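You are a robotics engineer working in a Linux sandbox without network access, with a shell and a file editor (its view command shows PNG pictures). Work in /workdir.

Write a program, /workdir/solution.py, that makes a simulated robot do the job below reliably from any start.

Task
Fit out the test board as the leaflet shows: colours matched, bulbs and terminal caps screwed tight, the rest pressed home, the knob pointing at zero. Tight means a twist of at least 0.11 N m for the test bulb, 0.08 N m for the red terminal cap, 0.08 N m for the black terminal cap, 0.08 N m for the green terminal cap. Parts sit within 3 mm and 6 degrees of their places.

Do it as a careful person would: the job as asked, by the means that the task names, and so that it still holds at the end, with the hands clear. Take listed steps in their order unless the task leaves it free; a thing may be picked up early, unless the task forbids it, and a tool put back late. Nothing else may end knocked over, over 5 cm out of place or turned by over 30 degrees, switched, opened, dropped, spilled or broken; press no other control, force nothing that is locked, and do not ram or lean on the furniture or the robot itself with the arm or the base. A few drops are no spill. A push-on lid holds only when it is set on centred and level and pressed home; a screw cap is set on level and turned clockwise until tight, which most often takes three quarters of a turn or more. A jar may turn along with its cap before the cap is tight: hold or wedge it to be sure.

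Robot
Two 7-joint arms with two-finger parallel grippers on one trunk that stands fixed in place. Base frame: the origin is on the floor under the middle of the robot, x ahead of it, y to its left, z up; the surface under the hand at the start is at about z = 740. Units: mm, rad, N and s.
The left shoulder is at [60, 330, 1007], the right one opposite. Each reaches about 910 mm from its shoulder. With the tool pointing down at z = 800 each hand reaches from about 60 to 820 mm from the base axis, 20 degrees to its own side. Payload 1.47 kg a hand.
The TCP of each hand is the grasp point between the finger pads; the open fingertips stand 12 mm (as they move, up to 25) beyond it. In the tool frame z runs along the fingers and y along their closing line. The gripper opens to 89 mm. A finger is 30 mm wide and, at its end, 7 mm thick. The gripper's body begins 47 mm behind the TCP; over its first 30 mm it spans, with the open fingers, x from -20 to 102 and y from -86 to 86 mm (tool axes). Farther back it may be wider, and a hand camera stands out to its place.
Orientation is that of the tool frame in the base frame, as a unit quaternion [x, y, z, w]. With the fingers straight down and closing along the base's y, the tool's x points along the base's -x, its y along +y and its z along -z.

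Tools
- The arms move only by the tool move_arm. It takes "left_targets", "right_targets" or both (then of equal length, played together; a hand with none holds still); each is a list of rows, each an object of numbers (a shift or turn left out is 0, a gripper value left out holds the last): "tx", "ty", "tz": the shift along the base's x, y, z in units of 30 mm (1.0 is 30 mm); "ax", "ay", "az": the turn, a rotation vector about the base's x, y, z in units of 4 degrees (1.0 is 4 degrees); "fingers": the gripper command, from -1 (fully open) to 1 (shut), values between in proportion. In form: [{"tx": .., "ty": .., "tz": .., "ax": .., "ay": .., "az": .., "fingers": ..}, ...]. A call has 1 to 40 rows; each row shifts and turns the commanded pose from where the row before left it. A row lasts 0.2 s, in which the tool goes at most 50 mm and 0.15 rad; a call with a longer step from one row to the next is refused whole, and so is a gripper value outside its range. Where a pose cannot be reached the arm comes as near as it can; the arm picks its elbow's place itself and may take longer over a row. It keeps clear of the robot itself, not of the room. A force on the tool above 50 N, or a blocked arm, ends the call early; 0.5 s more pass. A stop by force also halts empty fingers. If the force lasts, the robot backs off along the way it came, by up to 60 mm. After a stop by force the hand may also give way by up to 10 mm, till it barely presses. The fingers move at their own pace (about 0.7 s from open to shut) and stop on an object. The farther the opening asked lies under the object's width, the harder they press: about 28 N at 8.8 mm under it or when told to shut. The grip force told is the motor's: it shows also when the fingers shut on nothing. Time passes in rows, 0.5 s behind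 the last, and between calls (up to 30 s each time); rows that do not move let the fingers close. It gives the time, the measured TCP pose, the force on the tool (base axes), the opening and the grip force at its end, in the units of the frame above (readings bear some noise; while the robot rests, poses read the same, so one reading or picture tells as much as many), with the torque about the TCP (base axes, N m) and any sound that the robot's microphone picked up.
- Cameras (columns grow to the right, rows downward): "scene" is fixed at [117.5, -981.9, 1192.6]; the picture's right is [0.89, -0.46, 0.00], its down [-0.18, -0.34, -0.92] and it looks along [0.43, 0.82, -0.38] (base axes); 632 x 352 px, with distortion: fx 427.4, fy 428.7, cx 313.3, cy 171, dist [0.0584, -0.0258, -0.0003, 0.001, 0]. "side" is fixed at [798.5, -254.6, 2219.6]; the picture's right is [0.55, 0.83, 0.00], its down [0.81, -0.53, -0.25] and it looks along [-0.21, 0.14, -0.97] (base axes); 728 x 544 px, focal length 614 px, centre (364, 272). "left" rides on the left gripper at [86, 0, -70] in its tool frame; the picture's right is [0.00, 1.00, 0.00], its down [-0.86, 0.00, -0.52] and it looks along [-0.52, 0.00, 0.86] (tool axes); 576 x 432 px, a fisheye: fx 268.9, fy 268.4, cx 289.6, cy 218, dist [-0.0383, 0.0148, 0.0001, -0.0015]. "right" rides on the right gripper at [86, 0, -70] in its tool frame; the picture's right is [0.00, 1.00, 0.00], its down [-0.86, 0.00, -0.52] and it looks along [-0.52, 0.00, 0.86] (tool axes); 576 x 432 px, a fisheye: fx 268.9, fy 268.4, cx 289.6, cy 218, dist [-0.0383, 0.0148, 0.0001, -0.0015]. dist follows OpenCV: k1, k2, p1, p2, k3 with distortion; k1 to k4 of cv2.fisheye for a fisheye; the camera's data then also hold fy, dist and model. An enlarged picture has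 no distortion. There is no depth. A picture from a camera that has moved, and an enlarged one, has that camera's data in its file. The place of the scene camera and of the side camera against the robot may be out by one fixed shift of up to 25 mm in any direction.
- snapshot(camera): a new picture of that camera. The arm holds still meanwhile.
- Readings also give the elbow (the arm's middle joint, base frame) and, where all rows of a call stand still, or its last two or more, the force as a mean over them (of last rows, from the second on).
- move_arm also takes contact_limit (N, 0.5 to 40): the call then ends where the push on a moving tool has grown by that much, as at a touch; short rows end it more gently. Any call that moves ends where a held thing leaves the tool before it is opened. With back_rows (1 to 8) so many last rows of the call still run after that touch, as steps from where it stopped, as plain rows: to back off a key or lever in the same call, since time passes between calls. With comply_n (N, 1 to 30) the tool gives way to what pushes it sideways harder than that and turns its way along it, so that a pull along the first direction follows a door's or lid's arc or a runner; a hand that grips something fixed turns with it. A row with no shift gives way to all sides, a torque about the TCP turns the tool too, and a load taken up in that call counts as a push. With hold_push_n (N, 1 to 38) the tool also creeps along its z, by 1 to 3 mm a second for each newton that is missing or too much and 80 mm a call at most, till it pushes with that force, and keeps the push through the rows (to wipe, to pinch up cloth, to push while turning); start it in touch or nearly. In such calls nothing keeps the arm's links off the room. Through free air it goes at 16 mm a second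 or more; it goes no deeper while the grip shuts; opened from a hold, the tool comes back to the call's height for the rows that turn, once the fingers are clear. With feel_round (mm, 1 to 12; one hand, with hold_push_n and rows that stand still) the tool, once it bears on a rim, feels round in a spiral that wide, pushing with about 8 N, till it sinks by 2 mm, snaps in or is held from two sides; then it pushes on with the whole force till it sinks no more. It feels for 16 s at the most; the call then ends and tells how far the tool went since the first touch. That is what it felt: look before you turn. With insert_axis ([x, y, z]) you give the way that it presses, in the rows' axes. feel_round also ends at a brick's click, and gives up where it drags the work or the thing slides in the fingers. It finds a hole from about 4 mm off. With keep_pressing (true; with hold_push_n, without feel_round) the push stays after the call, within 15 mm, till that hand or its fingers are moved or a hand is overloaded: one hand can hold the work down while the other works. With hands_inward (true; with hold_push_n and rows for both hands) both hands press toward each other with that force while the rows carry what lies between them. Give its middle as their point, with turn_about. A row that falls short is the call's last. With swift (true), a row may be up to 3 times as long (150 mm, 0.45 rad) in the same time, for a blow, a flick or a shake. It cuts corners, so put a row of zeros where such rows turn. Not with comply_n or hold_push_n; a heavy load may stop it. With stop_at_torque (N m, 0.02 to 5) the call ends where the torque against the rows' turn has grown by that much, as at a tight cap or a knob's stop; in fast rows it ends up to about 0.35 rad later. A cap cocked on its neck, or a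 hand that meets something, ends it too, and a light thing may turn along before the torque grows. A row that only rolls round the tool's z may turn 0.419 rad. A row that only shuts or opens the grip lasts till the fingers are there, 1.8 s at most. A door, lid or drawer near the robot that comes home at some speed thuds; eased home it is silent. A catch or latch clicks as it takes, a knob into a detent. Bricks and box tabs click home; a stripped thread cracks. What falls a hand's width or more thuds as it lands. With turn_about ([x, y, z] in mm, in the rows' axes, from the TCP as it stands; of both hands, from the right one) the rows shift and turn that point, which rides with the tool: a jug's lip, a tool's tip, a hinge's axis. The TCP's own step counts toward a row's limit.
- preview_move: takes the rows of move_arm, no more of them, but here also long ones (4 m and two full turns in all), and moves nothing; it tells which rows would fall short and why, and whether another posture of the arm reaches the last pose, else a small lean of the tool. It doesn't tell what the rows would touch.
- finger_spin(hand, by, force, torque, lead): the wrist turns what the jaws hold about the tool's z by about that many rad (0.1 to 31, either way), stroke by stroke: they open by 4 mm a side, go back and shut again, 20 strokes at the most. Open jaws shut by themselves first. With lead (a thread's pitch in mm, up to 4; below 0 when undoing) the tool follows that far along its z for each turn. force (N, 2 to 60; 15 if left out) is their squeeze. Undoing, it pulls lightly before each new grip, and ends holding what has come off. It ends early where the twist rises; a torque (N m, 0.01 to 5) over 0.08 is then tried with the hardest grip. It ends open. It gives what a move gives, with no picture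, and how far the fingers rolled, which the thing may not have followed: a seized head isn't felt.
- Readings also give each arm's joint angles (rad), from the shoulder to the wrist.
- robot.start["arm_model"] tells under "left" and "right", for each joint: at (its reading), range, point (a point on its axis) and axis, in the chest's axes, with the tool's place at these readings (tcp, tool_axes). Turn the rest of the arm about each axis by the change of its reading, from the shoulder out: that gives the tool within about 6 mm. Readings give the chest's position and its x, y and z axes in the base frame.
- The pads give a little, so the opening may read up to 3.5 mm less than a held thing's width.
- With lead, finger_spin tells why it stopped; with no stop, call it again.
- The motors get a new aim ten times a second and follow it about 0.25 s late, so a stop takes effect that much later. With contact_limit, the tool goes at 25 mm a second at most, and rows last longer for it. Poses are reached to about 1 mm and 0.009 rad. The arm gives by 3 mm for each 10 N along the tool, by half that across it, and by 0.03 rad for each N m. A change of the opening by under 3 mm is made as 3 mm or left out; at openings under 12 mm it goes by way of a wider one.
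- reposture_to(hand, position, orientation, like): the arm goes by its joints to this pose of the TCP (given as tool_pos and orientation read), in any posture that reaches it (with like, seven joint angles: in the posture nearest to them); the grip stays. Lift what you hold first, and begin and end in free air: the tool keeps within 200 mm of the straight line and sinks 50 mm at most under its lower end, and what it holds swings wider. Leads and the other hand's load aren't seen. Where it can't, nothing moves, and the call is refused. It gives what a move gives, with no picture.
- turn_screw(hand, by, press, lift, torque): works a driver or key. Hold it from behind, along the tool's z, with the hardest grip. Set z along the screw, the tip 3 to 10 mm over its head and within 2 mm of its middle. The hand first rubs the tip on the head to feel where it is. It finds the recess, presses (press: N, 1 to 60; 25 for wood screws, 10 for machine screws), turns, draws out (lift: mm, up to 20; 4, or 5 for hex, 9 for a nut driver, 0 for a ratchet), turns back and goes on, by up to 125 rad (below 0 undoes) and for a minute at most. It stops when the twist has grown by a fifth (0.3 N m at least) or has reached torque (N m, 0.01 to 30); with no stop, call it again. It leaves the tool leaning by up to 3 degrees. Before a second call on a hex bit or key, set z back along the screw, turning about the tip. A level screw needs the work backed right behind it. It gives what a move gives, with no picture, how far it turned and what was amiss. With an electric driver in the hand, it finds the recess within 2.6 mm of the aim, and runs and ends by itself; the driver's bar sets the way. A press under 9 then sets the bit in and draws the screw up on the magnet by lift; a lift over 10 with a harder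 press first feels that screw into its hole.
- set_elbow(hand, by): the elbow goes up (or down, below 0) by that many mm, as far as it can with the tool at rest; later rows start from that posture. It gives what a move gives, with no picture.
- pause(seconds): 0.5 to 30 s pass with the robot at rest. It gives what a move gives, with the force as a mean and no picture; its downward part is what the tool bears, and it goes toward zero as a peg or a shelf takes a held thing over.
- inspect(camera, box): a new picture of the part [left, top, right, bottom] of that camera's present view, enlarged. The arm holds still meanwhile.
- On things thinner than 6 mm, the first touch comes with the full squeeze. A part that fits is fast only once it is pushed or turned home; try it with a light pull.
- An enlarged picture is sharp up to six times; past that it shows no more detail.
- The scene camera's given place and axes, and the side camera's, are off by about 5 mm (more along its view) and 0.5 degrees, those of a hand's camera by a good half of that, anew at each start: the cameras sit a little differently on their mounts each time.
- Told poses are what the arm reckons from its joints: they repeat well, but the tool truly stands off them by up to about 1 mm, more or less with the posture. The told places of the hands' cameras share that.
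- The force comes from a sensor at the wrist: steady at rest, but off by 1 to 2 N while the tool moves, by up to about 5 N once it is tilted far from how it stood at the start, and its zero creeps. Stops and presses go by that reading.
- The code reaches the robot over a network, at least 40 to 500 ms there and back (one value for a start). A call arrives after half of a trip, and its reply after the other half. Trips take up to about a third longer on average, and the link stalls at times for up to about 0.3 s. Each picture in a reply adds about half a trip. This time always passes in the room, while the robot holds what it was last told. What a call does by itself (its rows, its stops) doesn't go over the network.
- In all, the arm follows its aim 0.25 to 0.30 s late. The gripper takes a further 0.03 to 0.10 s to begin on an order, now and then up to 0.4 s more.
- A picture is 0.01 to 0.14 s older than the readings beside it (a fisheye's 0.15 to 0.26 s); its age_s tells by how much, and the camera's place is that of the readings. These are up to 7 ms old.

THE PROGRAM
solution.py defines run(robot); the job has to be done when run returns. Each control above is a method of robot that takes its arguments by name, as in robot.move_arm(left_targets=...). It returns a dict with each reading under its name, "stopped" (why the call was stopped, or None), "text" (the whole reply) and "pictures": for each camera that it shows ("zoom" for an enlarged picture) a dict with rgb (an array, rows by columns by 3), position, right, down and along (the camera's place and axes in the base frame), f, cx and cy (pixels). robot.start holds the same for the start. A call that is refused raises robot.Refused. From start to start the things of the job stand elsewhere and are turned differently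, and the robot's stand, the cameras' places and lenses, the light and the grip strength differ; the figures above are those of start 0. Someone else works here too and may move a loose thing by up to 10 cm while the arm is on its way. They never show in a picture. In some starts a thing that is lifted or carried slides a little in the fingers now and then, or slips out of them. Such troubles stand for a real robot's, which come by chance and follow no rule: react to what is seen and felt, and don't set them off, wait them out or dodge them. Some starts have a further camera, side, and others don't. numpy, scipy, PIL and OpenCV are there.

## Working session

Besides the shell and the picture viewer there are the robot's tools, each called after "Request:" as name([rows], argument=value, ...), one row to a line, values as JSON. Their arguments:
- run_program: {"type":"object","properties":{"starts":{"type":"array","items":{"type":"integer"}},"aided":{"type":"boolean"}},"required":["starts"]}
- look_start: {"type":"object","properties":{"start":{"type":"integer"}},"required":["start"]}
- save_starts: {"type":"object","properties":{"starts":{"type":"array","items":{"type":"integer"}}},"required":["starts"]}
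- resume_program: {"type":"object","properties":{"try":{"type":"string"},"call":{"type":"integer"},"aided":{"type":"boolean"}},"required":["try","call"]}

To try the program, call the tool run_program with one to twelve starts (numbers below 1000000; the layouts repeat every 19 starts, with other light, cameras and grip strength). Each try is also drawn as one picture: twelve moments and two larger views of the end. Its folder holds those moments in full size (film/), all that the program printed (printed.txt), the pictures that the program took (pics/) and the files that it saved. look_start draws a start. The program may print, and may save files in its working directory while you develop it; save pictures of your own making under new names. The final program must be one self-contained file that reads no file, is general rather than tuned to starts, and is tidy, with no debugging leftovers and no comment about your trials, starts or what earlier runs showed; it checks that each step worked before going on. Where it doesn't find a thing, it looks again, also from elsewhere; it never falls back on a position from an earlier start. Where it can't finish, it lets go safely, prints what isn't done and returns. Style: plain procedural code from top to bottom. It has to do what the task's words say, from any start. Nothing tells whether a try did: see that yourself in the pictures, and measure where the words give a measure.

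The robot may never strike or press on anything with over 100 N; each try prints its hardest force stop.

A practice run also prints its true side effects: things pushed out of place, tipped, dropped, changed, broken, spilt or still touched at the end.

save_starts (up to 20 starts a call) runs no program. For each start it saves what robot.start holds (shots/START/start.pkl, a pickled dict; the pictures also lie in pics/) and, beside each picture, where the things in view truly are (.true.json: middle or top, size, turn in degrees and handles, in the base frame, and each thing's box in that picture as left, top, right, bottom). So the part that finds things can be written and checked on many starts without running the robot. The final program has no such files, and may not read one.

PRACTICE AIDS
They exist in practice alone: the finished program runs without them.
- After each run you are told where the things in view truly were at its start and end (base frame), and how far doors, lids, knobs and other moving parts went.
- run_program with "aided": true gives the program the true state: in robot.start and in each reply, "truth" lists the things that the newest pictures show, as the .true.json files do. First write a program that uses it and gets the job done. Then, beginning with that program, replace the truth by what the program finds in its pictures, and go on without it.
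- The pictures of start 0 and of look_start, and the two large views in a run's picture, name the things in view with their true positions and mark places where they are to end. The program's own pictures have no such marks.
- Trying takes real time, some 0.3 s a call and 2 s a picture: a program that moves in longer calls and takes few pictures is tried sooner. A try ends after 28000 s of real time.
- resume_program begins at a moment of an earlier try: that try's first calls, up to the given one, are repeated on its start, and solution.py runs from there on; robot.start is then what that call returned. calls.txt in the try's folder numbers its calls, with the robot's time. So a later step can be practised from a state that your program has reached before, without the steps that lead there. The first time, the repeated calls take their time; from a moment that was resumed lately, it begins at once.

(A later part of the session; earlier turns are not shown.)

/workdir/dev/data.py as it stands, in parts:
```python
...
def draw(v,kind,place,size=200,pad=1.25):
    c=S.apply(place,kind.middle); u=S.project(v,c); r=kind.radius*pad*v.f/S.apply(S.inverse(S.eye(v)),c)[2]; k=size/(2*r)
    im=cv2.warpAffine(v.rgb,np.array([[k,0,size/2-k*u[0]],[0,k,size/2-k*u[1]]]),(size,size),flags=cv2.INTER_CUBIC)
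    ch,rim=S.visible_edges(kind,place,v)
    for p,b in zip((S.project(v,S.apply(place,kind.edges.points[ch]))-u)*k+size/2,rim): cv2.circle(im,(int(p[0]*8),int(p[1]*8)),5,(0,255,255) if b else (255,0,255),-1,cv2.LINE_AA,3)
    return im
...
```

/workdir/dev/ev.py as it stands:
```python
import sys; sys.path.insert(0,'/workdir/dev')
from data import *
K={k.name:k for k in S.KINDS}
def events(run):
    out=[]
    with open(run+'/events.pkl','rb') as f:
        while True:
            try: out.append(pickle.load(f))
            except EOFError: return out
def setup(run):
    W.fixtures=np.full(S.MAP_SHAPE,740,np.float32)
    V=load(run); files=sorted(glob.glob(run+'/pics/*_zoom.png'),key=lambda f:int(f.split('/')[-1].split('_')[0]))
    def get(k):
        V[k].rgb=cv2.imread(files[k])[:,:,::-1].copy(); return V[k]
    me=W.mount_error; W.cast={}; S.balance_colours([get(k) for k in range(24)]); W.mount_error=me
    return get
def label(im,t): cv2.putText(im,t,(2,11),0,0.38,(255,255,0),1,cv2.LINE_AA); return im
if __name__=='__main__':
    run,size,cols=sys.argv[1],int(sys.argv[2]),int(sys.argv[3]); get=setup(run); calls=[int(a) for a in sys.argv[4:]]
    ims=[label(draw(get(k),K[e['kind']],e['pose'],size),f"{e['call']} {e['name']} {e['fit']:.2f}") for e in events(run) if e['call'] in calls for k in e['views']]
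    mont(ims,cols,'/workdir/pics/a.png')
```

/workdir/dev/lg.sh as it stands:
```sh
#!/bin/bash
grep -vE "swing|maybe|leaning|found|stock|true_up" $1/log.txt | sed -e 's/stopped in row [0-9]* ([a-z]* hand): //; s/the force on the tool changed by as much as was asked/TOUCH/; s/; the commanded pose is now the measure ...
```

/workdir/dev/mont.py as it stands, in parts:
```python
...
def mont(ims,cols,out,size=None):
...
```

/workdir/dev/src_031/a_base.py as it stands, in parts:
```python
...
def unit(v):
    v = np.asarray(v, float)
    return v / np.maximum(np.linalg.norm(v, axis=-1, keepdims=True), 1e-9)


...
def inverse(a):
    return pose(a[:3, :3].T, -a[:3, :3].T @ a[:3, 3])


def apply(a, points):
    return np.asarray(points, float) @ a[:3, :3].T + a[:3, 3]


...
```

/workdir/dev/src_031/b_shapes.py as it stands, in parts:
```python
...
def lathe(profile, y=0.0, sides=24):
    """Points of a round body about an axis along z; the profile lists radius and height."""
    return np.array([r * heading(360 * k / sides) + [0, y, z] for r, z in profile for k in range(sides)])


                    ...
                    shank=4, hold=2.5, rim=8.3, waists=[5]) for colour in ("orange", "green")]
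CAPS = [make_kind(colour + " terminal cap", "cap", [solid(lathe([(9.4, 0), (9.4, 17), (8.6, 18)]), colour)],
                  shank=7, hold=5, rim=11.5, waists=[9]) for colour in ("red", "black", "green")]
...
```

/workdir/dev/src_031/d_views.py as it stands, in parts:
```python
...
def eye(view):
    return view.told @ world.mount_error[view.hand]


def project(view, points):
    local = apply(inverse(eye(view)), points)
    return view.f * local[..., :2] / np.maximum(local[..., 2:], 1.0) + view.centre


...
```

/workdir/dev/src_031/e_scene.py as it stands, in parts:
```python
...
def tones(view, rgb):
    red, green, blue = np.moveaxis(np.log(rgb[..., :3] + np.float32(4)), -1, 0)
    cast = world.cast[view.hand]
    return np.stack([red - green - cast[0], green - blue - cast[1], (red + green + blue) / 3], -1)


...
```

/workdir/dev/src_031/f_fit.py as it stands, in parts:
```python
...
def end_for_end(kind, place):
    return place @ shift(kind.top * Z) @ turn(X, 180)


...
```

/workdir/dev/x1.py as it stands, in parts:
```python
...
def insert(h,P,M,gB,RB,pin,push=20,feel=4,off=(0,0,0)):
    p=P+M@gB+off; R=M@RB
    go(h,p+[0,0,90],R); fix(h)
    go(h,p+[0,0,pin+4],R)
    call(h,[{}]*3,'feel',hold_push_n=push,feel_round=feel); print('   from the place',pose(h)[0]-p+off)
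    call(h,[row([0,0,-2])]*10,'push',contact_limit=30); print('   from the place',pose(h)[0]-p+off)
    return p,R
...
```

```bash
cd /workdir && bash dev/lg.sh runs/032_start0 | grep -v bore | grep -A16 "DROP red terminal" | grep -v examine | cut -c1-170; bash dev/lg.sh runs/032_start0 | grep -vE "bore|examine" | grep -E "(PICK|hover) red" | sed -n 3,22p | cut -c1-150;  bash dev/lg.sh runs/032_start2 | grep -vE "bore|examine" | grep -E "(PICK|hover) (orange|black t)" | sed -n '3,12p;35,44p' | cut -c1-150; for s in 0 1 2 4; do echo == $s;  bash dev/lg.sh runs/032_start$s | grep -E "PASS|PUT|DRAG| SET " | awk '{printf "%s %s %s %s %s %s; ", $1,$3,$4,$5,$6,$7}' | sed 's/terminal //g'; echo; done
```

```text
[579 1301] DROP red terminal cap [ 470. -365.2 815.1]
[579 1301] SETBACK the red terminal cap was dropped on purpose
[586 1311] PICK red terminal cap right side [ 382.09 -387.14 749.59] cost 14.29 z [ 0. 0. -1.] w 18.80 36.80
[589 1320] hover red terminal cap fit 1.35 1.40 moved [ 1.06 -0.02 -0.36] [ -0.55 -0.71 179.67]
[589 1320] SETBACK the red terminal cap has to be taken otherwise
[589 1320] PICK red terminal cap right side [ 383.15 -387.16 749.23] cost 13.17 z [ 0.01 0.01 -1. ] w 18.80 36.80
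[591 1326] hover red terminal cap fit 1.35 1.36 moved [-1.17 -0.76 -0.03] [ -0.59 -0.79 178.38]
[591 1326] SETBACK the red terminal cap has to be taken otherwise
[591 1326] PICK red terminal cap right side [ 381.98 -387.92 749.2 ] cost 14.37 z [ 0. 0. -1.] w 18.80 36.80
[593 1332] hover red terminal cap fit 1.35 1.34 moved [ 0.46 0.38 -0.14] [ 0.41 0.09 -179.34]
[593 1332] SETBACK the red terminal cap has to be taken otherwise
[645 1428] table 296.00 994.00 -654.00 546.00 leaflet [ 779.24 -270. 775.73 148. ] racks [array([515., 280., 282., 160.]), array([ 606., -383., 76., 122.])]
[645 1428] pins [ 6.29 -4.43] 2 2
[586 1311] PICK red terminal cap right side [ 382.09 -387.14 749.59] cost 14.29 z [ 0. 0. -1.] w 18.80 36.80
[589 1320] hover red terminal cap fit 1.35 1.40 moved [ 1.06 -0.02 -0.36] [ -0.55 -0.71 179.67]
[589 1320] PICK red terminal cap right side [ 383.15 -387.16 749.23] cost 13.17 z [ 0.01 0.01 -1. ] w 18.80 36.80
[591 1326] hover red terminal cap fit 1.35 1.36 moved [-1.17 -0.76 -0.03] [ -0.59 -0.79 178.38]
[591 1326] PICK red terminal cap right side [ 381.98 -387.92 749.2 ] cost 14.37 z [ 0. 0. -1.] w 18.80 36.80
[593 1332] hover red terminal cap fit 1.35 1.34 moved [ 0.46 0.38 -0.14] [ 0.41 0.09 -179.34]
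[645 1428] PICK red terminal cap right side [ 382.44 -387.54 749.06] cost 12.85 z [ 0. 0. -1.] w 18.80 36.80
[648 1443] hover red terminal cap fit 1.35 1.43 moved [-0.58 -0.64 -0.17] [ -0.96 -0.46 179.77]
[648 1443] PICK red terminal cap right side [ 381.86 -388.18 748.89] cost 17.55 z [ 0.01 0.01 -1. ] w 18.80 30.80
[651 1450] hover red terminal cap fit 1.35 1.36 moved [ 1.1 1.12 -0.2 ] [ 1.74 1.64 -178.76]
[651 1450] PICK red terminal cap right side [ 382.96 -387.06 748.69] cost 13.11 z [ 0.01 0.01 -1. ] w 18.80 36.80
[654 1457] hover red terminal cap fit 1.35 1.40 moved [-1.15 -1.14 -0.15] [ -1.7 -1.7 179.13]
[654 1457] PICK red terminal cap right side [ 381.81 -388.21 748.54] cost 17.52 z [ 0.01 0.01 -1. ] w 18.80 30.80
[657 1465] hover red terminal cap fit 1.35 1.37 moved [1.08 1.29 0.01] [ -0.89 -0.53 179.81]
[708 1560] PICK red terminal cap right side [ 382.89 -386.92 748.55] cost 12.61 z [ 0. 0. -1.] w 18.80 36.80
[711 1579] hover red terminal cap fit 1.35 1.42 moved [-1.09 -1.4 -0.08] [ 0.74 0.62 -179.43]
[711 1579] PICK red terminal cap right side [ 381.8 -388.32 748.46] cost 17.49 z [ 0.01 0.01 -1. ] w 18.80 30.80
[714 1586] hover red terminal cap fit 1.35 1.37 moved [1.23 1.09 0.01] [ -0.63 -0.56 179.83]
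[714 1586] PICK red terminal cap right side [ 383.04 -387.23 748.48] cost 12.73 z [ 0. 0. -1.] w 18.80 36.80
[717 1593] hover red terminal cap fit 1.35 1.39 moved [-1.47 -1.13 0.05] [ -0.31 0.04 178.84]
[283 516] PICK orange lens right carry [ 615.35 -162.28 748.58] cost 30.16 z [ 0. 0. -1.] w 17.00 31.00
[286 524] hover orange lens fit 1.16 0.79 moved [ 0.38 0.58 -0.23] [ 57.56 -75.15 -54.27]
[286 524] PICK orange lens right axial [ 615.73 -161.69 748.35] cost 0.07 z [ 0. 0. -1.] w 16.98 34.98
[289 530] hover orange lens fit 1.16 1.39 moved [-0.55 -0.31 0.63] [-39.39 83.07 35.9 ]
[289 530] PICK orange lens right carry [ 615.18 -162. 748.98] cost 25.33 z [ 0. 0. -1.] w 17.00 29.00
[292 534] hover orange lens fit 1.16 1.62 moved [0.4 0.13 0.09] [-0.09 0.05 15.83]
[324 592] PICK orange lens right carry [ 615.58 -161.87 749.07] cost 26.86 z [ 0. 0. -1.] w 17.00 29.00
[327 600] hover orange lens fit 1.16 1.52 moved [ 0.44 0. -0.28] [-0.22 0.04 7.24]
[336 620] PICK orange lens left side [ 322. -158. 748.39] cost 7.94 z [ 0. 0. -1.] w 17.00 35.00
[341 628] hover orange lens fit 1.16 1.04 moved [-0.04 2.63 -0.16] [ 68.46 -70.44 -70.47]
[857 1590] PICK black terminal cap right side [ 427.65 -347.6 749.19] cost 9.67 z [ 0. -0. -1.] w 18.80 36.80
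[862 1599] hover black terminal cap fit 1.09 1.32 moved [-0.27 0.24 -0.3 ] [ 0.39 -0.31 -179.48]
[862 1599] PICK black terminal cap right side [ 427.38 -347.36 748.89] cost 11.60 z [ 0. -0. -1.] w 18.80 36.80
[864 1604] hover black terminal cap fit 1.09 1.25 moved [ 1.27 -1. -0.47] [ 1.38 -0.85 -179.44]
[864 1604] PICK black terminal cap right side [ 428.65 -348.36 748.42] cost 9.90 z [ 0.01 -0.01 -1. ] w 18.80 36.80
[866 1610] hover black terminal cap fit 1.09 1.37 moved [-1.61 1.07 -0.33] [ -1.31 1.04 179.53]
[866 1610] PICK black terminal cap right side [ 427.03 -347.29 748.09] cost 11.66 z [ 0. -0. -1.] w 18.80 36.80
[868 1615] hover black terminal cap fit 1.09 1.24 moved [ 2.01 -1.4 -0.28] [ 0.47 -0.78 -179.21]
[920 1692] PICK black terminal cap right side [ 429.04 -348.7 747.82] cost 9.64 z [ 0. -0. -1.] w 18.80 36.80
[923 1700] hover black terminal cap fit 1.09 1.39 moved [-2.2 1.36 -0.08] [ 0.53 -0.69 -179.7 ]
== 0
[94 PUT fuse right [ 354.94; [108 PASS fuse left side ; [119 SET fuse right [ 596.7; [162 PASS link left side ; [173 SET link right [447.19 93.65; [222 SET knob right [ 516.7; [526 PUT green lens right [; [539 PASS green lens left side; [550 SET green lens right [; [801 PUT black cap right; [873 PASS black cap left; [884 SET black cap right; 
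== 1
[95 PASS fuse left side ; [106 SET fuse right [ 697.06; [150 PASS link left side ; [161 SET link right [547.73 43.21; [211 PUT knob right [ 453.86; [230 PASS knob left side ; [241 SET knob right [ 617.05; [284 DRAG orange lens right [; [302 SET orange lens right [; [625 PASS red cap right; [636 SET red cap left; [900 PUT green cap right; [914 PASS green cap left; [925 SET green cap right; 
== 2
[89 PUT fuse right [ 312.94; [102 PASS fuse left side ; [113 SET fuse right [ 546.45; [151 PASS link left side ; [162 SET link right [397.2 42.98; [228 PASS knob left foot ; [240 SET knob right [ 466.44; [331 PUT orange lens right [; [497 DRAG green lens right [; [509 DRAG green lens right [; [528 PUT green lens right [; [537 PUT green lens right [322.; [606 PASS green lens left side; [617 SET green lens right [; [700 PASS green lens right side; [712 SET green lens left [; [768 PUT red cap right; [836 SET red cap left; [1073 PASS green cap left; [1085 SET green cap right; 
== 4
[94 SET fuse left [647.1 4.96; [140 PASS link right side ; [151 SET link left [497.74 243.05; [200 SET knob right [567.09 1.01; [250 PASS orange lens right side; [261 SET orange lens left [587.06; [310 SET green lens left [549.06; [369 PASS red cap right; [384 SET red cap left; [487 PASS black cap right; [502 SET black cap left; [549 SET green cap right; 
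```

```bash
cd /workdir && grep -E "^\[(589|591) " runs/032_start0/log.txt | grep bore | awk '{print $1,$7,$8,$9}' | tr '\n' ';' | cut -c1-900; python3 - <<'EOF'
import sys; sys.path.insert(0,'/workdir/dev')
from ev import *
ims=[]
for run,calls in (('runs/032_start0',(589,591)),('runs/032_start2',(862,864,286,289,292,341))):
    get=setup('/workdir/'+run)
    for e in events('/workdir/'+run):
        if e['call'] in calls:
            v=get(e['views'][0]); k=K[e['kind']]
            ims.append(label(draw(v,k,e['pose'],360),f"{e['call']} {e['fit']:.2f}"))
mont(ims,4,'/workdir/pics/a.png')
EOF
```

```text
[589 200 -0.51 0.34;[589 200 -0.81 0.02;[589 200 -0.41 0.15;[589 200 -0.52 0.32;[589 200 -0.52 0.34;[589 200 -0.50 0.48;[589 200 -0.50 0.03;[589 200 -0.52 0.19;[589 200 -0.52 0.13;[589 200 -0.38 0.05;[591 201 -0.53 0.01;[591 201 -0.81 -0.04;[591 201 -0.44 0.03;[591 201 -0.52 0.03;[591 201 -0.52 0.02;[591 201 -0.50 0.04;[591 201 -0.52 0.01;[591 201 -0.52 0.03;[591 201 -0.52 -0.00;[591 201 -0.33 0.08;
```

View /workdir/pics/a.png

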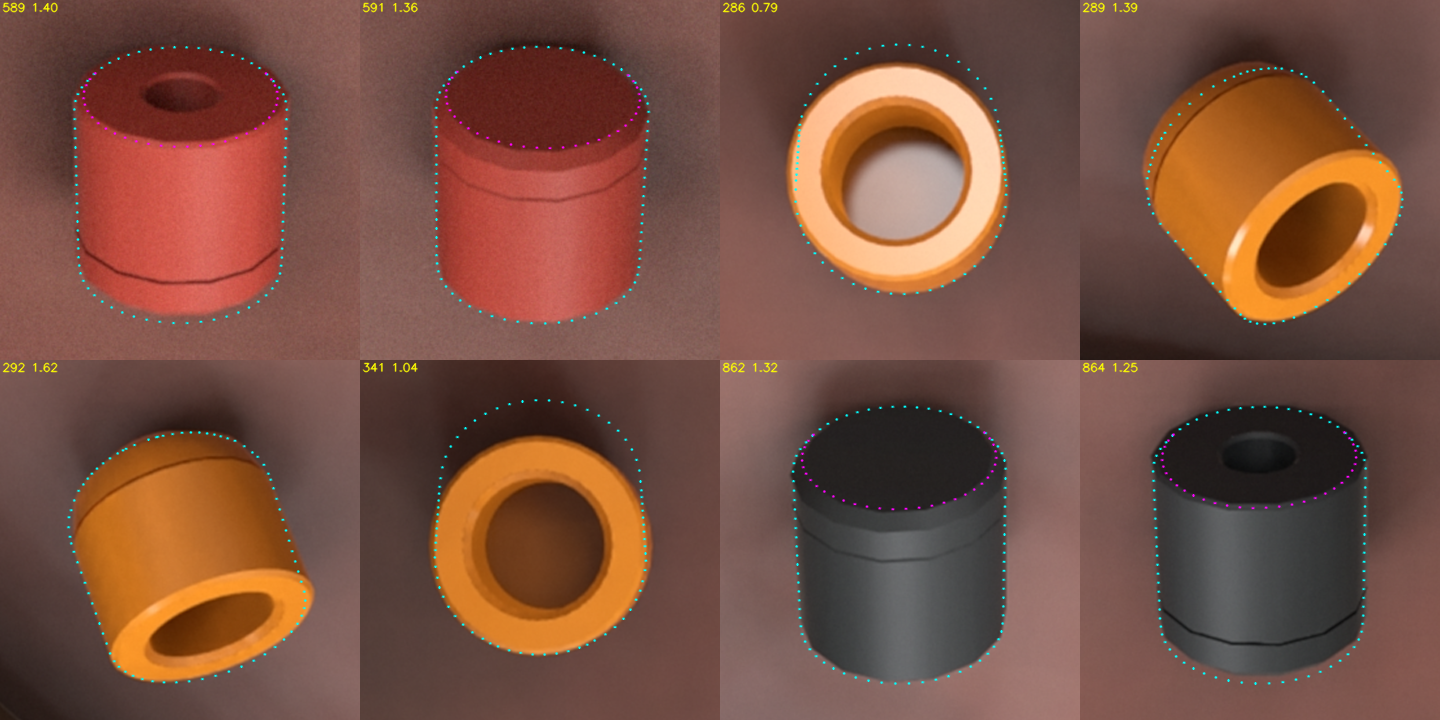

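```bash
cd /workdir && grep -n -A8 "^def tones" dev/src/e_scene.py; cat > dev/smallset.py <<'EOF'
import sys; sys.path.insert(0,'/workdir/dev')
from ev import *
def each(patterns,names=('hover','grip')):
    for pat in patterns:
        for run in sorted(glob.glob('/workdir/runs/'+pat)):
            get=setup(run)
            for e in events(run):
                if e['name'] in names and K[e['kind']].small:
                    yield run.split('/')[-1],e,K[e['kind']],[get(k) for k in e['views']]
EOF
cat > /tmp/b.py <<'EOF'
import sys; sys.path.insert(0,'/workdir/dev')
from smallset import *
import collections
def contrast(kind,place,view):
    if S.unit(S.apply(S.inverse(place),S.eye(view)[:3,3]))[2]>-0.3: return None
    rings=S.lathe([(r,0) for r in np.array([0.3,0.55,0.8,1.25,1.3])*(6 if kind.family=="lens" else 3.2)])
    px=np.float32(S.project(view,S.apply(place,rings))).reshape(5,-1,2)
    t=S.tones(view,cv2.remap(view.rgb,px,None,cv2.INTER_LINEAR,borderMode=cv2.BORDER_REPLICATE))
    b=t[...,2]
    return np.median(b[3:])-np.percentile(b[:3],30), np.median(b[3]-b[2]), np.percentile(b[3]-b[2],70)
R=collections.defaultdict(list)
for run,e,k,vs in each(['025*','031*','032*']):
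    if e['fit']<0.8: continue
    for v in vs:
        for p in (e['pose'],S.end_for_end(k,e['pose'])):
            c=contrast(k,p,v)
            if c is not None: R[k.family,run[:3]=='032'].append(c)
np.set_printoptions(precision=2,suppress=True,linewidth=220)
for key in sorted(R):
    a=np.array(R[key]); print(key,len(a))
    for j in range(3): print('   ',np.percentile(a[:,j],[0,10,20,30,40,50,60,65,70,75,80,85,90,95,98,100]))
EOF
OMP_NUM_THREADS=1 python3 /tmp/b.py
```

```text
21:def tones(view, rgb):
22-    red, green, blue = np.moveaxis(np.log(rgb[..., :3] + np.float32(4)), -1, 0)
23-    cast = world.cast[view.hand]
24-    return np.stack([red - green - cast[0], green - blue - cast[1], (red + green + blue) / 3], -1)
25-
26-
27-def likeness(tone, colour):
28-    """From 1, well within the colour's bounds, to -1, well outside them."""
29-    low, high = np.float32(COLOURS[colour]).T
('cap', False) 96
    [-0.09 -0.03 -0.    0.    0.01  0.01  0.01  0.01  0.01  0.02  0.02  0.03  0.04  0.06  0.12  0.16]
    [-0.06 -0.03 -0.02 -0.01 -0.01 -0.    0.    0.    0.    0.    0.01  0.01  0.01  0.01  0.02  0.03]
    [-0.04 -0.01  0.    0.01  0.01  0.01  0.01  0.02  0.02  0.02  0.02  0.02  0.03  0.04  0.04  0.05]
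('cap', True) 101
    [-0.02  0.    0.01  0.01  0.02  0.03  0.07  0.24  0.29  0.34  0.36  0.43  1.07  1.48  2.02  2.27]
    [-0.06 -0.02 -0.01 -0.    0.    0.01  0.03  0.19  0.31  0.34  0.35  0.39  0.62  1.16  1.49  1.6 ]
    [-0.02  0.    0.01  0.01  0.02  0.03  0.05  0.37  0.43  0.44  0.5   0.57  0.91  1.47  1.94  2.09]
('knob', False) 44
    [-0.02  0.    0.01  0.01  0.01  0.01  0.02  0.02  0.03  0.04  0.05  0.05  0.05  0.06  0.06  0.06]
    [-0.02 -0.02 -0.01 -0.01 -0.01 -0.   -0.   -0.    0.    0.    0.    0.01  0.01  0.02  0.02  0.02]
    [-0.    0.    0.    0.01  0.01  0.01  0.02  0.02  0.02  0.03  0.03  0.03  0.04  0.04  0.05  0.06]
('knob', True) 28
    [-0.06 -0.    0.01  0.01  0.01  0.02  0.02  0.02  0.03  0.04  0.06  0.44  1.18  1.37  1.72  2.07]
    [-0.09 -0.02 -0.01 -0.01 -0.01 -0.    0.    0.    0.    0.    0.01  0.04  0.65  0.98  1.1   1.23]
    [-0.04  0.    0.    0.    0.01  0.01  0.02  0.02  0.02  0.03  0.07  0.21  0.87  1.37  1.58  1.78]
('lens', False) 89
    [-0.34 -0.26 -0.14 -0.1   0.31  0.35  0.41  0.47  0.51  0.55  0.55  0.61  0.66  0.69  0.75  0.76]
    [-0.36 -0.27 -0.17 -0.12 -0.03  0.11  0.18  0.21  0.26  0.3   0.38  0.39  0.45  0.5   0.52  0.56]
    [-0.25 -0.22 -0.12 -0.06  0.29  0.45  0.51  0.58  0.63  0.66  0.72  0.74  0.8   0.88  0.92  0.95]
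('lens', True) 64
    [-0.88 -0.22 -0.09  0.15  0.23  0.37  0.51  0.55  0.63  0.67  0.78  0.85  1.11  1.75  1.8   1.82]
    [-0.52 -0.22 -0.09 -0.03  0.02  0.16  0.32  0.39  0.43  0.48  0.68  0.74  0.78  1.23  1.54  1.57]
    [-0.32 -0.13 -0.05  0.19  0.31  0.5   0.64  0.68  0.72  0.82  0.93  1.    1.19  1.58  1.67  1.7 ]
```

```bash
cd /workdir && cat > /tmp/b2.py <<'EOF'
import sys; sys.path.insert(0,'/workdir/dev')
from smallset import *
exec(open('/tmp/b.py').read().split('R=collections')[0].split('import collections')[1])
ims=[];n=0
for run,e,k,vs in each(['031_start6[1346]','032*']):
    if k.family!='lens' or (e['name']=='grip' and run[:3]=='032'): continue
    v=vs[0]
    c=[contrast(k,p,v) for p in (e['pose'],S.end_for_end(k,e['pose']))]
    c=[round(float(x[0]),2) if x else None for x in c]
    ims.append(label(draw(v,k,e['pose'],165),f"{run[9:]} {e['call']}{e['name'][0]} {e['fit']:.2f} {c}".replace('None','-')))
print(len(ims)); mont(ims[:54],9,'/workdir/pics/a.png')
EOF
OMP_NUM_THREADS=1 python3 /tmp/b2.py
```

```text
61
```

View /workdir/pics/a.png

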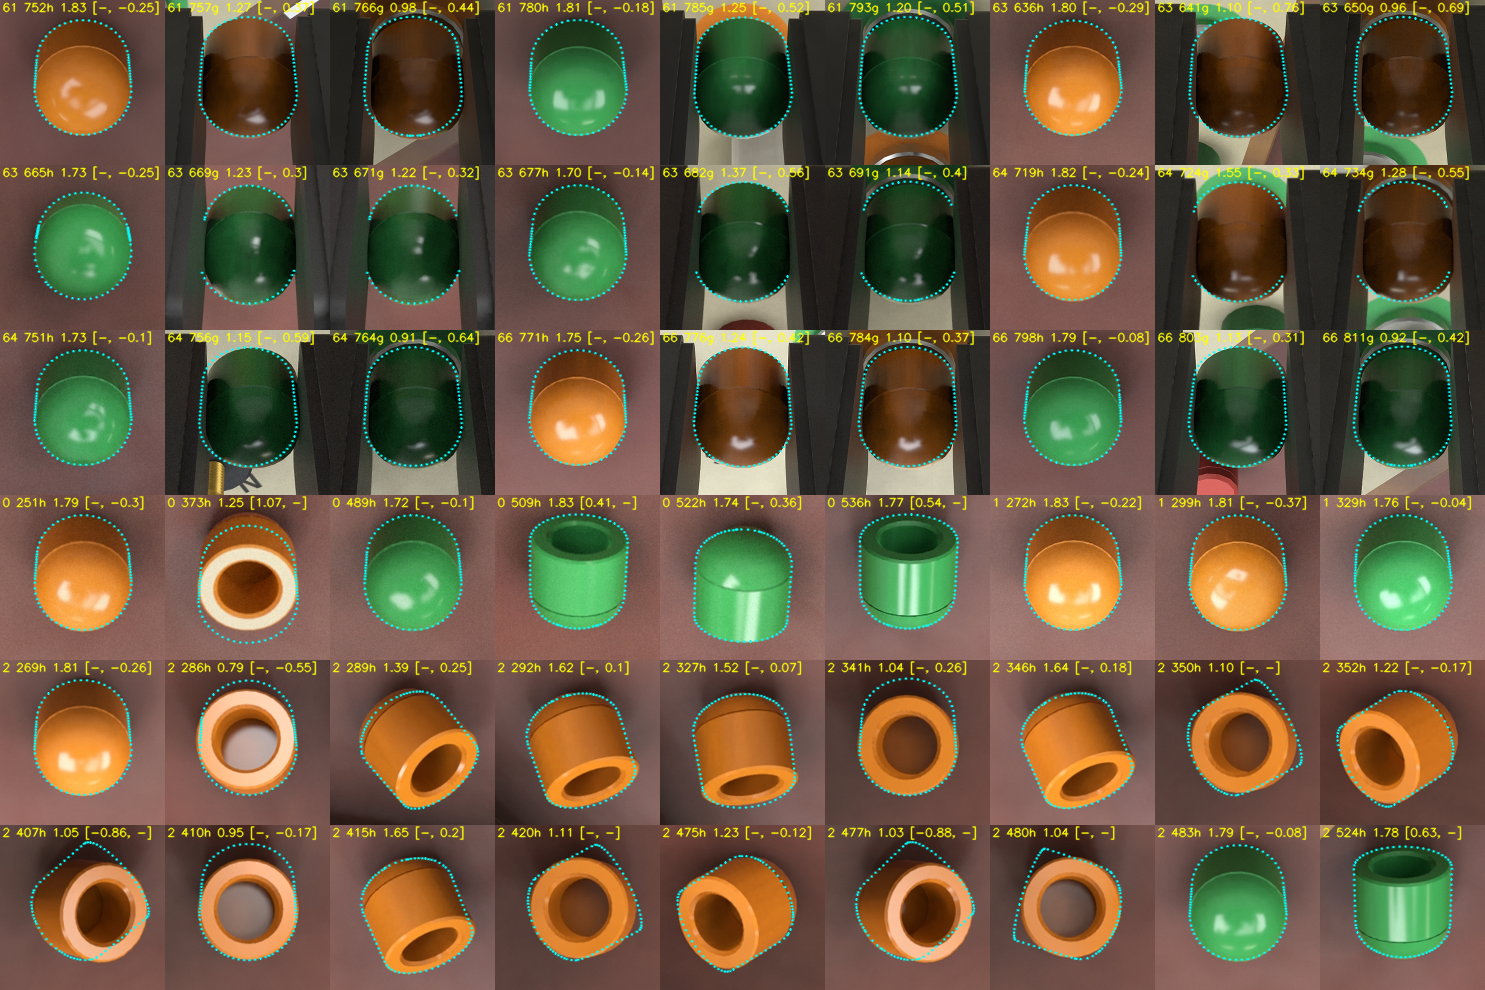

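```bash
cd /workdir && f() { bash dev/lg.sh runs/032_start$1 | grep -vE "bore|examine|pins|table " | awk -v a=$2 -v b=$3 '{n=substr($1,2)+0} n>=a && n<=b' | cut -c1-160; echo; }; f 1 268 300; f 2 483 545; f 4 340 386
```

```text
[269 580] seated knob 1.30 [-0.04 -0.24 -0.07] [-0.05 0.09 -0.12]
[269 580] PICK orange lens right axial [ 596.36 -489.96 748.29] cost 0.08 z [ 0. -0. -1.] w 17.00 35.00
[272 587] hover orange lens fit 1.73 1.83 moved [-0.26 -0.34 0.06] [ 0.02 -0.04 0.5 ]
[273 592] right {cl5} [ 595.9 -489.9 767.8] F [0.9, 0.1, -0.4] w 34.60 
[277 601] > reposture_to right {} [ 568.8 -282.9 859.5] F [-1.2, 6.2, -0.8] w 0.00 stopped (right hand): the held thing left the tool
[277 601] SETBACK the right hand was stopped on its way
[277 601] SETBACK the orange lens slipped out of the fingers
[284 611] DRAG orange lens right [ 601.18 -328.25 748.55] [-12.5 -21.65 0. ] [ 0. 0. -1.]
[287 625] right {cl3} [ 600.8 -329.1 780.8] F [0.8, 0.2, 0.3] w 0.00 TOUCH
[288 628] right {push4} [ 588.6 -352.1 780.5] F [0.3, -1.4, 2.4] w 0.00 
[289 631] SETBACK the orange lens had to be dragged free
[296 641] PICK orange lens right axial [ 592.84 -339.28 748.15] cost 0.45 z [-0. -0. -1.] w 17.00 35.00
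[299 649] hover orange lens fit 1.76 1.81 moved [-0.12 -0.44 -0.05] [ 0.03 -0.08 0.1 ]
[300 655] right {cl5} [ 592.5 -339. 767.9] F [0.6, 0.2, -0.3] w 34.30 

[483 860] hover green lens fit 1.59 1.79 moved [-0.18 0.15 -0.06] [-0.14 0.19 0.5 ]
[484 865] right {cl5} [ 399.2 -501.3 768. ] F [-0.2, -0.5, -0.3] w 34.30 
[490 877] DROP green lens [ 401.6 -387.3 813.5]
[490 877] SETBACK the green lens was dropped on purpose
[497 885] DRAG green lens right [ 505.49 -474.78 748.59] [-12.5 -21.65 0. ] [ 0. 0. -1.]
[500 898] right {cl3} [ 506.1 -474.9 780.8] F [-0.4, -0.5, 0.2] w 0.00 TOUCH
[501 901] right {push4} [ 493.7 -497.1 780.1] F [-2.1, 1.6, 4.6] w 0.00 
[502 904] SETBACK the green lens had to be dragged free
[509 912] DRAG green lens right [ 501.05 -481.57 748.61] [-12.5 -21.65 0. ] [ 0. 0. -1.]
[512 923] right {cl3} [ 502.4 -482.8 780.9] F [-0.3, -0.5, 0.2] w 0.00 TOUCH
[513 926] right {push4} [ 490. -504.5 774.8] F [-0.2, -0.5, -0.1] w 0.00 
[514 928] SETBACK the green lens had to be dragged free
[521 936] PICK green lens right carry [ 496.24 -485.14 748.49] cost 29.79 z [-0. 0. -1.] w 17.00 31.00
[524 941] hover green lens fit 1.72 1.78 moved [-0.2 0.16 -0.02] [-0.11 -0.09 -0.2 ]
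[525 946] right {cl5} [ 490.2 -479.2 767.1] F [-0.4, -0.5, -0.2] w 30.90 
[528 950] grip green lens right 1 fit 1.72 foot moved [-0.06 0. 0.09] turned [ 0. 1.2 -0. ] 
[528 950] PUT green lens right [ 322. -166.09 748.39] z [ 0. 0. -1.]
[531 955] grip green lens right 1 fit 1.39 foot moved [-0.09 0. 0.36] turned [ 0. -0.07 0. ] 
[532 958] right {cl4} [ 321.7 -150. 786.8] F [-0.6, -0.4, 0.6] w 16.30 TOUCH
[533 959] right {cl4} [ 321.8 -149.7 786.9] F [-0.5, -0.5, -0.3] w 16.30 TOUCH
[534 960] right {cl4} [ 321.9 -149.7 786.9] F [-0.2, -0.8, -0.2] w 16.30 TOUCH
[535 962] right {cl4} [ 322.2 -149.3 787.3] F [-0.6, -0.5, 0.4] w 16.30 TOUCH
[536 964] SETBACK something is in the way of the green lens
[537 964] grip green lens right 1 fit 1.65 foot moved [-0.47 0. -0.03] turned [ 0. 0.56 -0. ] 
[537 964] PUT green lens right [322. -96.09 748.39] z [ 0. 0. -1.]
[539 966] grip green lens right 1 fit 1.65 foot moved [-0.11 0. 0.32] turned [-0. -0.16 0. ] 
[540 971] right {cl4} [322. -79.5 767.2] F [-0.5, -0.6, 0.3] w 16.30 TOUCH

[341 599] DROP red terminal cap [ 401.7 -387.3 813.9]
[341 599] SETBACK the red terminal cap was dropped on purpose
[349 612] PICK red terminal cap right foot [ 447.6 -458.31 748.97] cost 8.03 z [ 0. -0. -1.] w 18.70 36.70
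[352 617] hover red terminal cap fit 1.10 1.50 moved [-0.32 -0.07 0. ] [-0. 0. 0.02]
[353 622] right {cl5} [ 447.4 -458.3 775.9] F [-0.1, 0.1, -0.2] w 37.20 
[356 627] SETBACK the red terminal cap could not be picked up
[363 634] PICK red terminal cap right foot [ 526.18 -444.57 749.5 ] cost 8.86 z [-0.01 -0.03 -1. ] w 18.77 36.77
[366 640] hover red terminal cap fit 1.05 1.48 moved [-0.4 -0.03 -0.03] [ 0.27 -0.15 0.21]
[367 645] right {cl5} [ 525.8 -444.3 777. ] F [0.5, 0.3, -0.1] w 37.20 
[369 649] PASS red terminal cap right foot
[378 664] grip red terminal cap right 2 fit 1.16 foot moved [-0.67 0.09 0.64] turned [ 0.11 -0.13 -0.06] 
[379 670] left {cl5} [429.1 34.5 914. ] F [0.7, -0.1, -0.6] w 39.70 
[384 674] grip red terminal cap left 2 fit 1.15 foot moved [-0.64 0.02 -0.09] turned [ 0.17 -2.59 0.05] 
[384 674] SET red terminal cap left [501.11 23.05 781.82] cost 0.10
```

```bash
cd /workdir && grep -vE "bore|examine|pins|table |maybe|stock" runs/032_start4/log.txt | grep -B12 -A9 -m1 "no clear way" | cut -c1-170
```

```text
[394 691]      sink 3.91 [-0.19  0.21  5.76] F [0.3 0.  7.5] []
[395 693]      eased [-0.09  0.21  5.76] F [0.5 0.  0.3] []
[396 693]   grip red terminal cap left 1 fit 0.73 foot moved [ 0.16 -0.    0.13] turned [-0.    2.25  0.  ] 
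[396 693]   sits 3.27 (np.float64(0.2043081604753124), np.float64(0.19319815150715453))
[399 761]    > finger_spin left {'by': 22, 'force': 15, 'torque': 0.12, 'lead': 1.0} [500.8  23.8 817.2] F [-0.1, -0.1, -0.1] w 48.40 fingers rolled: 8.029 | strokes: 9
[400 823]    > finger_spin left {'by': 22, 'force': 15, 'torque': 0.12, 'lead': 1.0} [501.   23.7 815.1] F [0.0, 0.0, 0.1] w 48.00 fingers rolled: 6.981 | strokes: 6
[401 873]    > finger_spin left {'by': 22, 'force': 15, 'torque': 0.12, 'lead': 1.0} [500.9  23.4 813.4] F [-0.1, 0.0, 0.1] w 48.70 fingers rolled: 3.194 | strokes: 5 | s
[404 880]    > move_arm left {'contact_limit': 4} [501.5  22.8 824.4] F [-0.1, 0.2, 0.5] w 0.00 stopped in row 16 (left hand): the force on the tool changed by as much as
[404 880]   touch at -0.18 []
[407 883]   seated red terminal cap 0.84 [0.16 0.18 0.11] [ 0.32  0.73 -0.12]
[407 883] PICK black terminal cap right axial [ 618.83 -156.48  748.82] cost 0.08 z [ 0.  0. -1.] w 18.73 36.73
[409 888] swing left [ 363.09  542.22 1007.  ] dq [-0.39 -0.89 -0.94  0.39  0.51  0.24  2.27]
[411 894] SETBACK there is no clear way for the right hand
[411 894] PICK black terminal cap right axial [ 618.83 -156.48  748.82] cost 0.08 z [ 0.  0. -1.] w 18.73 36.73
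[411 894] SETBACK there is no clear way for the right hand
[411 894] PICK black terminal cap right axial [ 618.83 -156.48  748.82] cost 0.08 z [ 0.  0. -1.] w 18.73 36.73
[411 894] SETBACK there is no clear way for the right hand
[411 894] PICK black terminal cap right axial [ 618.83 -156.48  748.82] cost 0.08 z [ 0.  0. -1.] w 18.73 36.73
[411 894] SETBACK there is no clear way for the right hand
[413 902] swing right [ 383.8  -367.19  812.09] dq [ 0.65 -0.91 -0.89  0.11 -0.09 -0.09  0.72]
[414 904] swing right [ 363.09 -542.22 1007.  ] dq [ 0.64 -0.9  -0.87  0.11 -0.1  -0.09  0.73]
[416 908] swing left [ 239.12  157.49 1020.65] dq [ 1.36 -0.71  0.01  0.44  0.01  0.03 -0.01]
```

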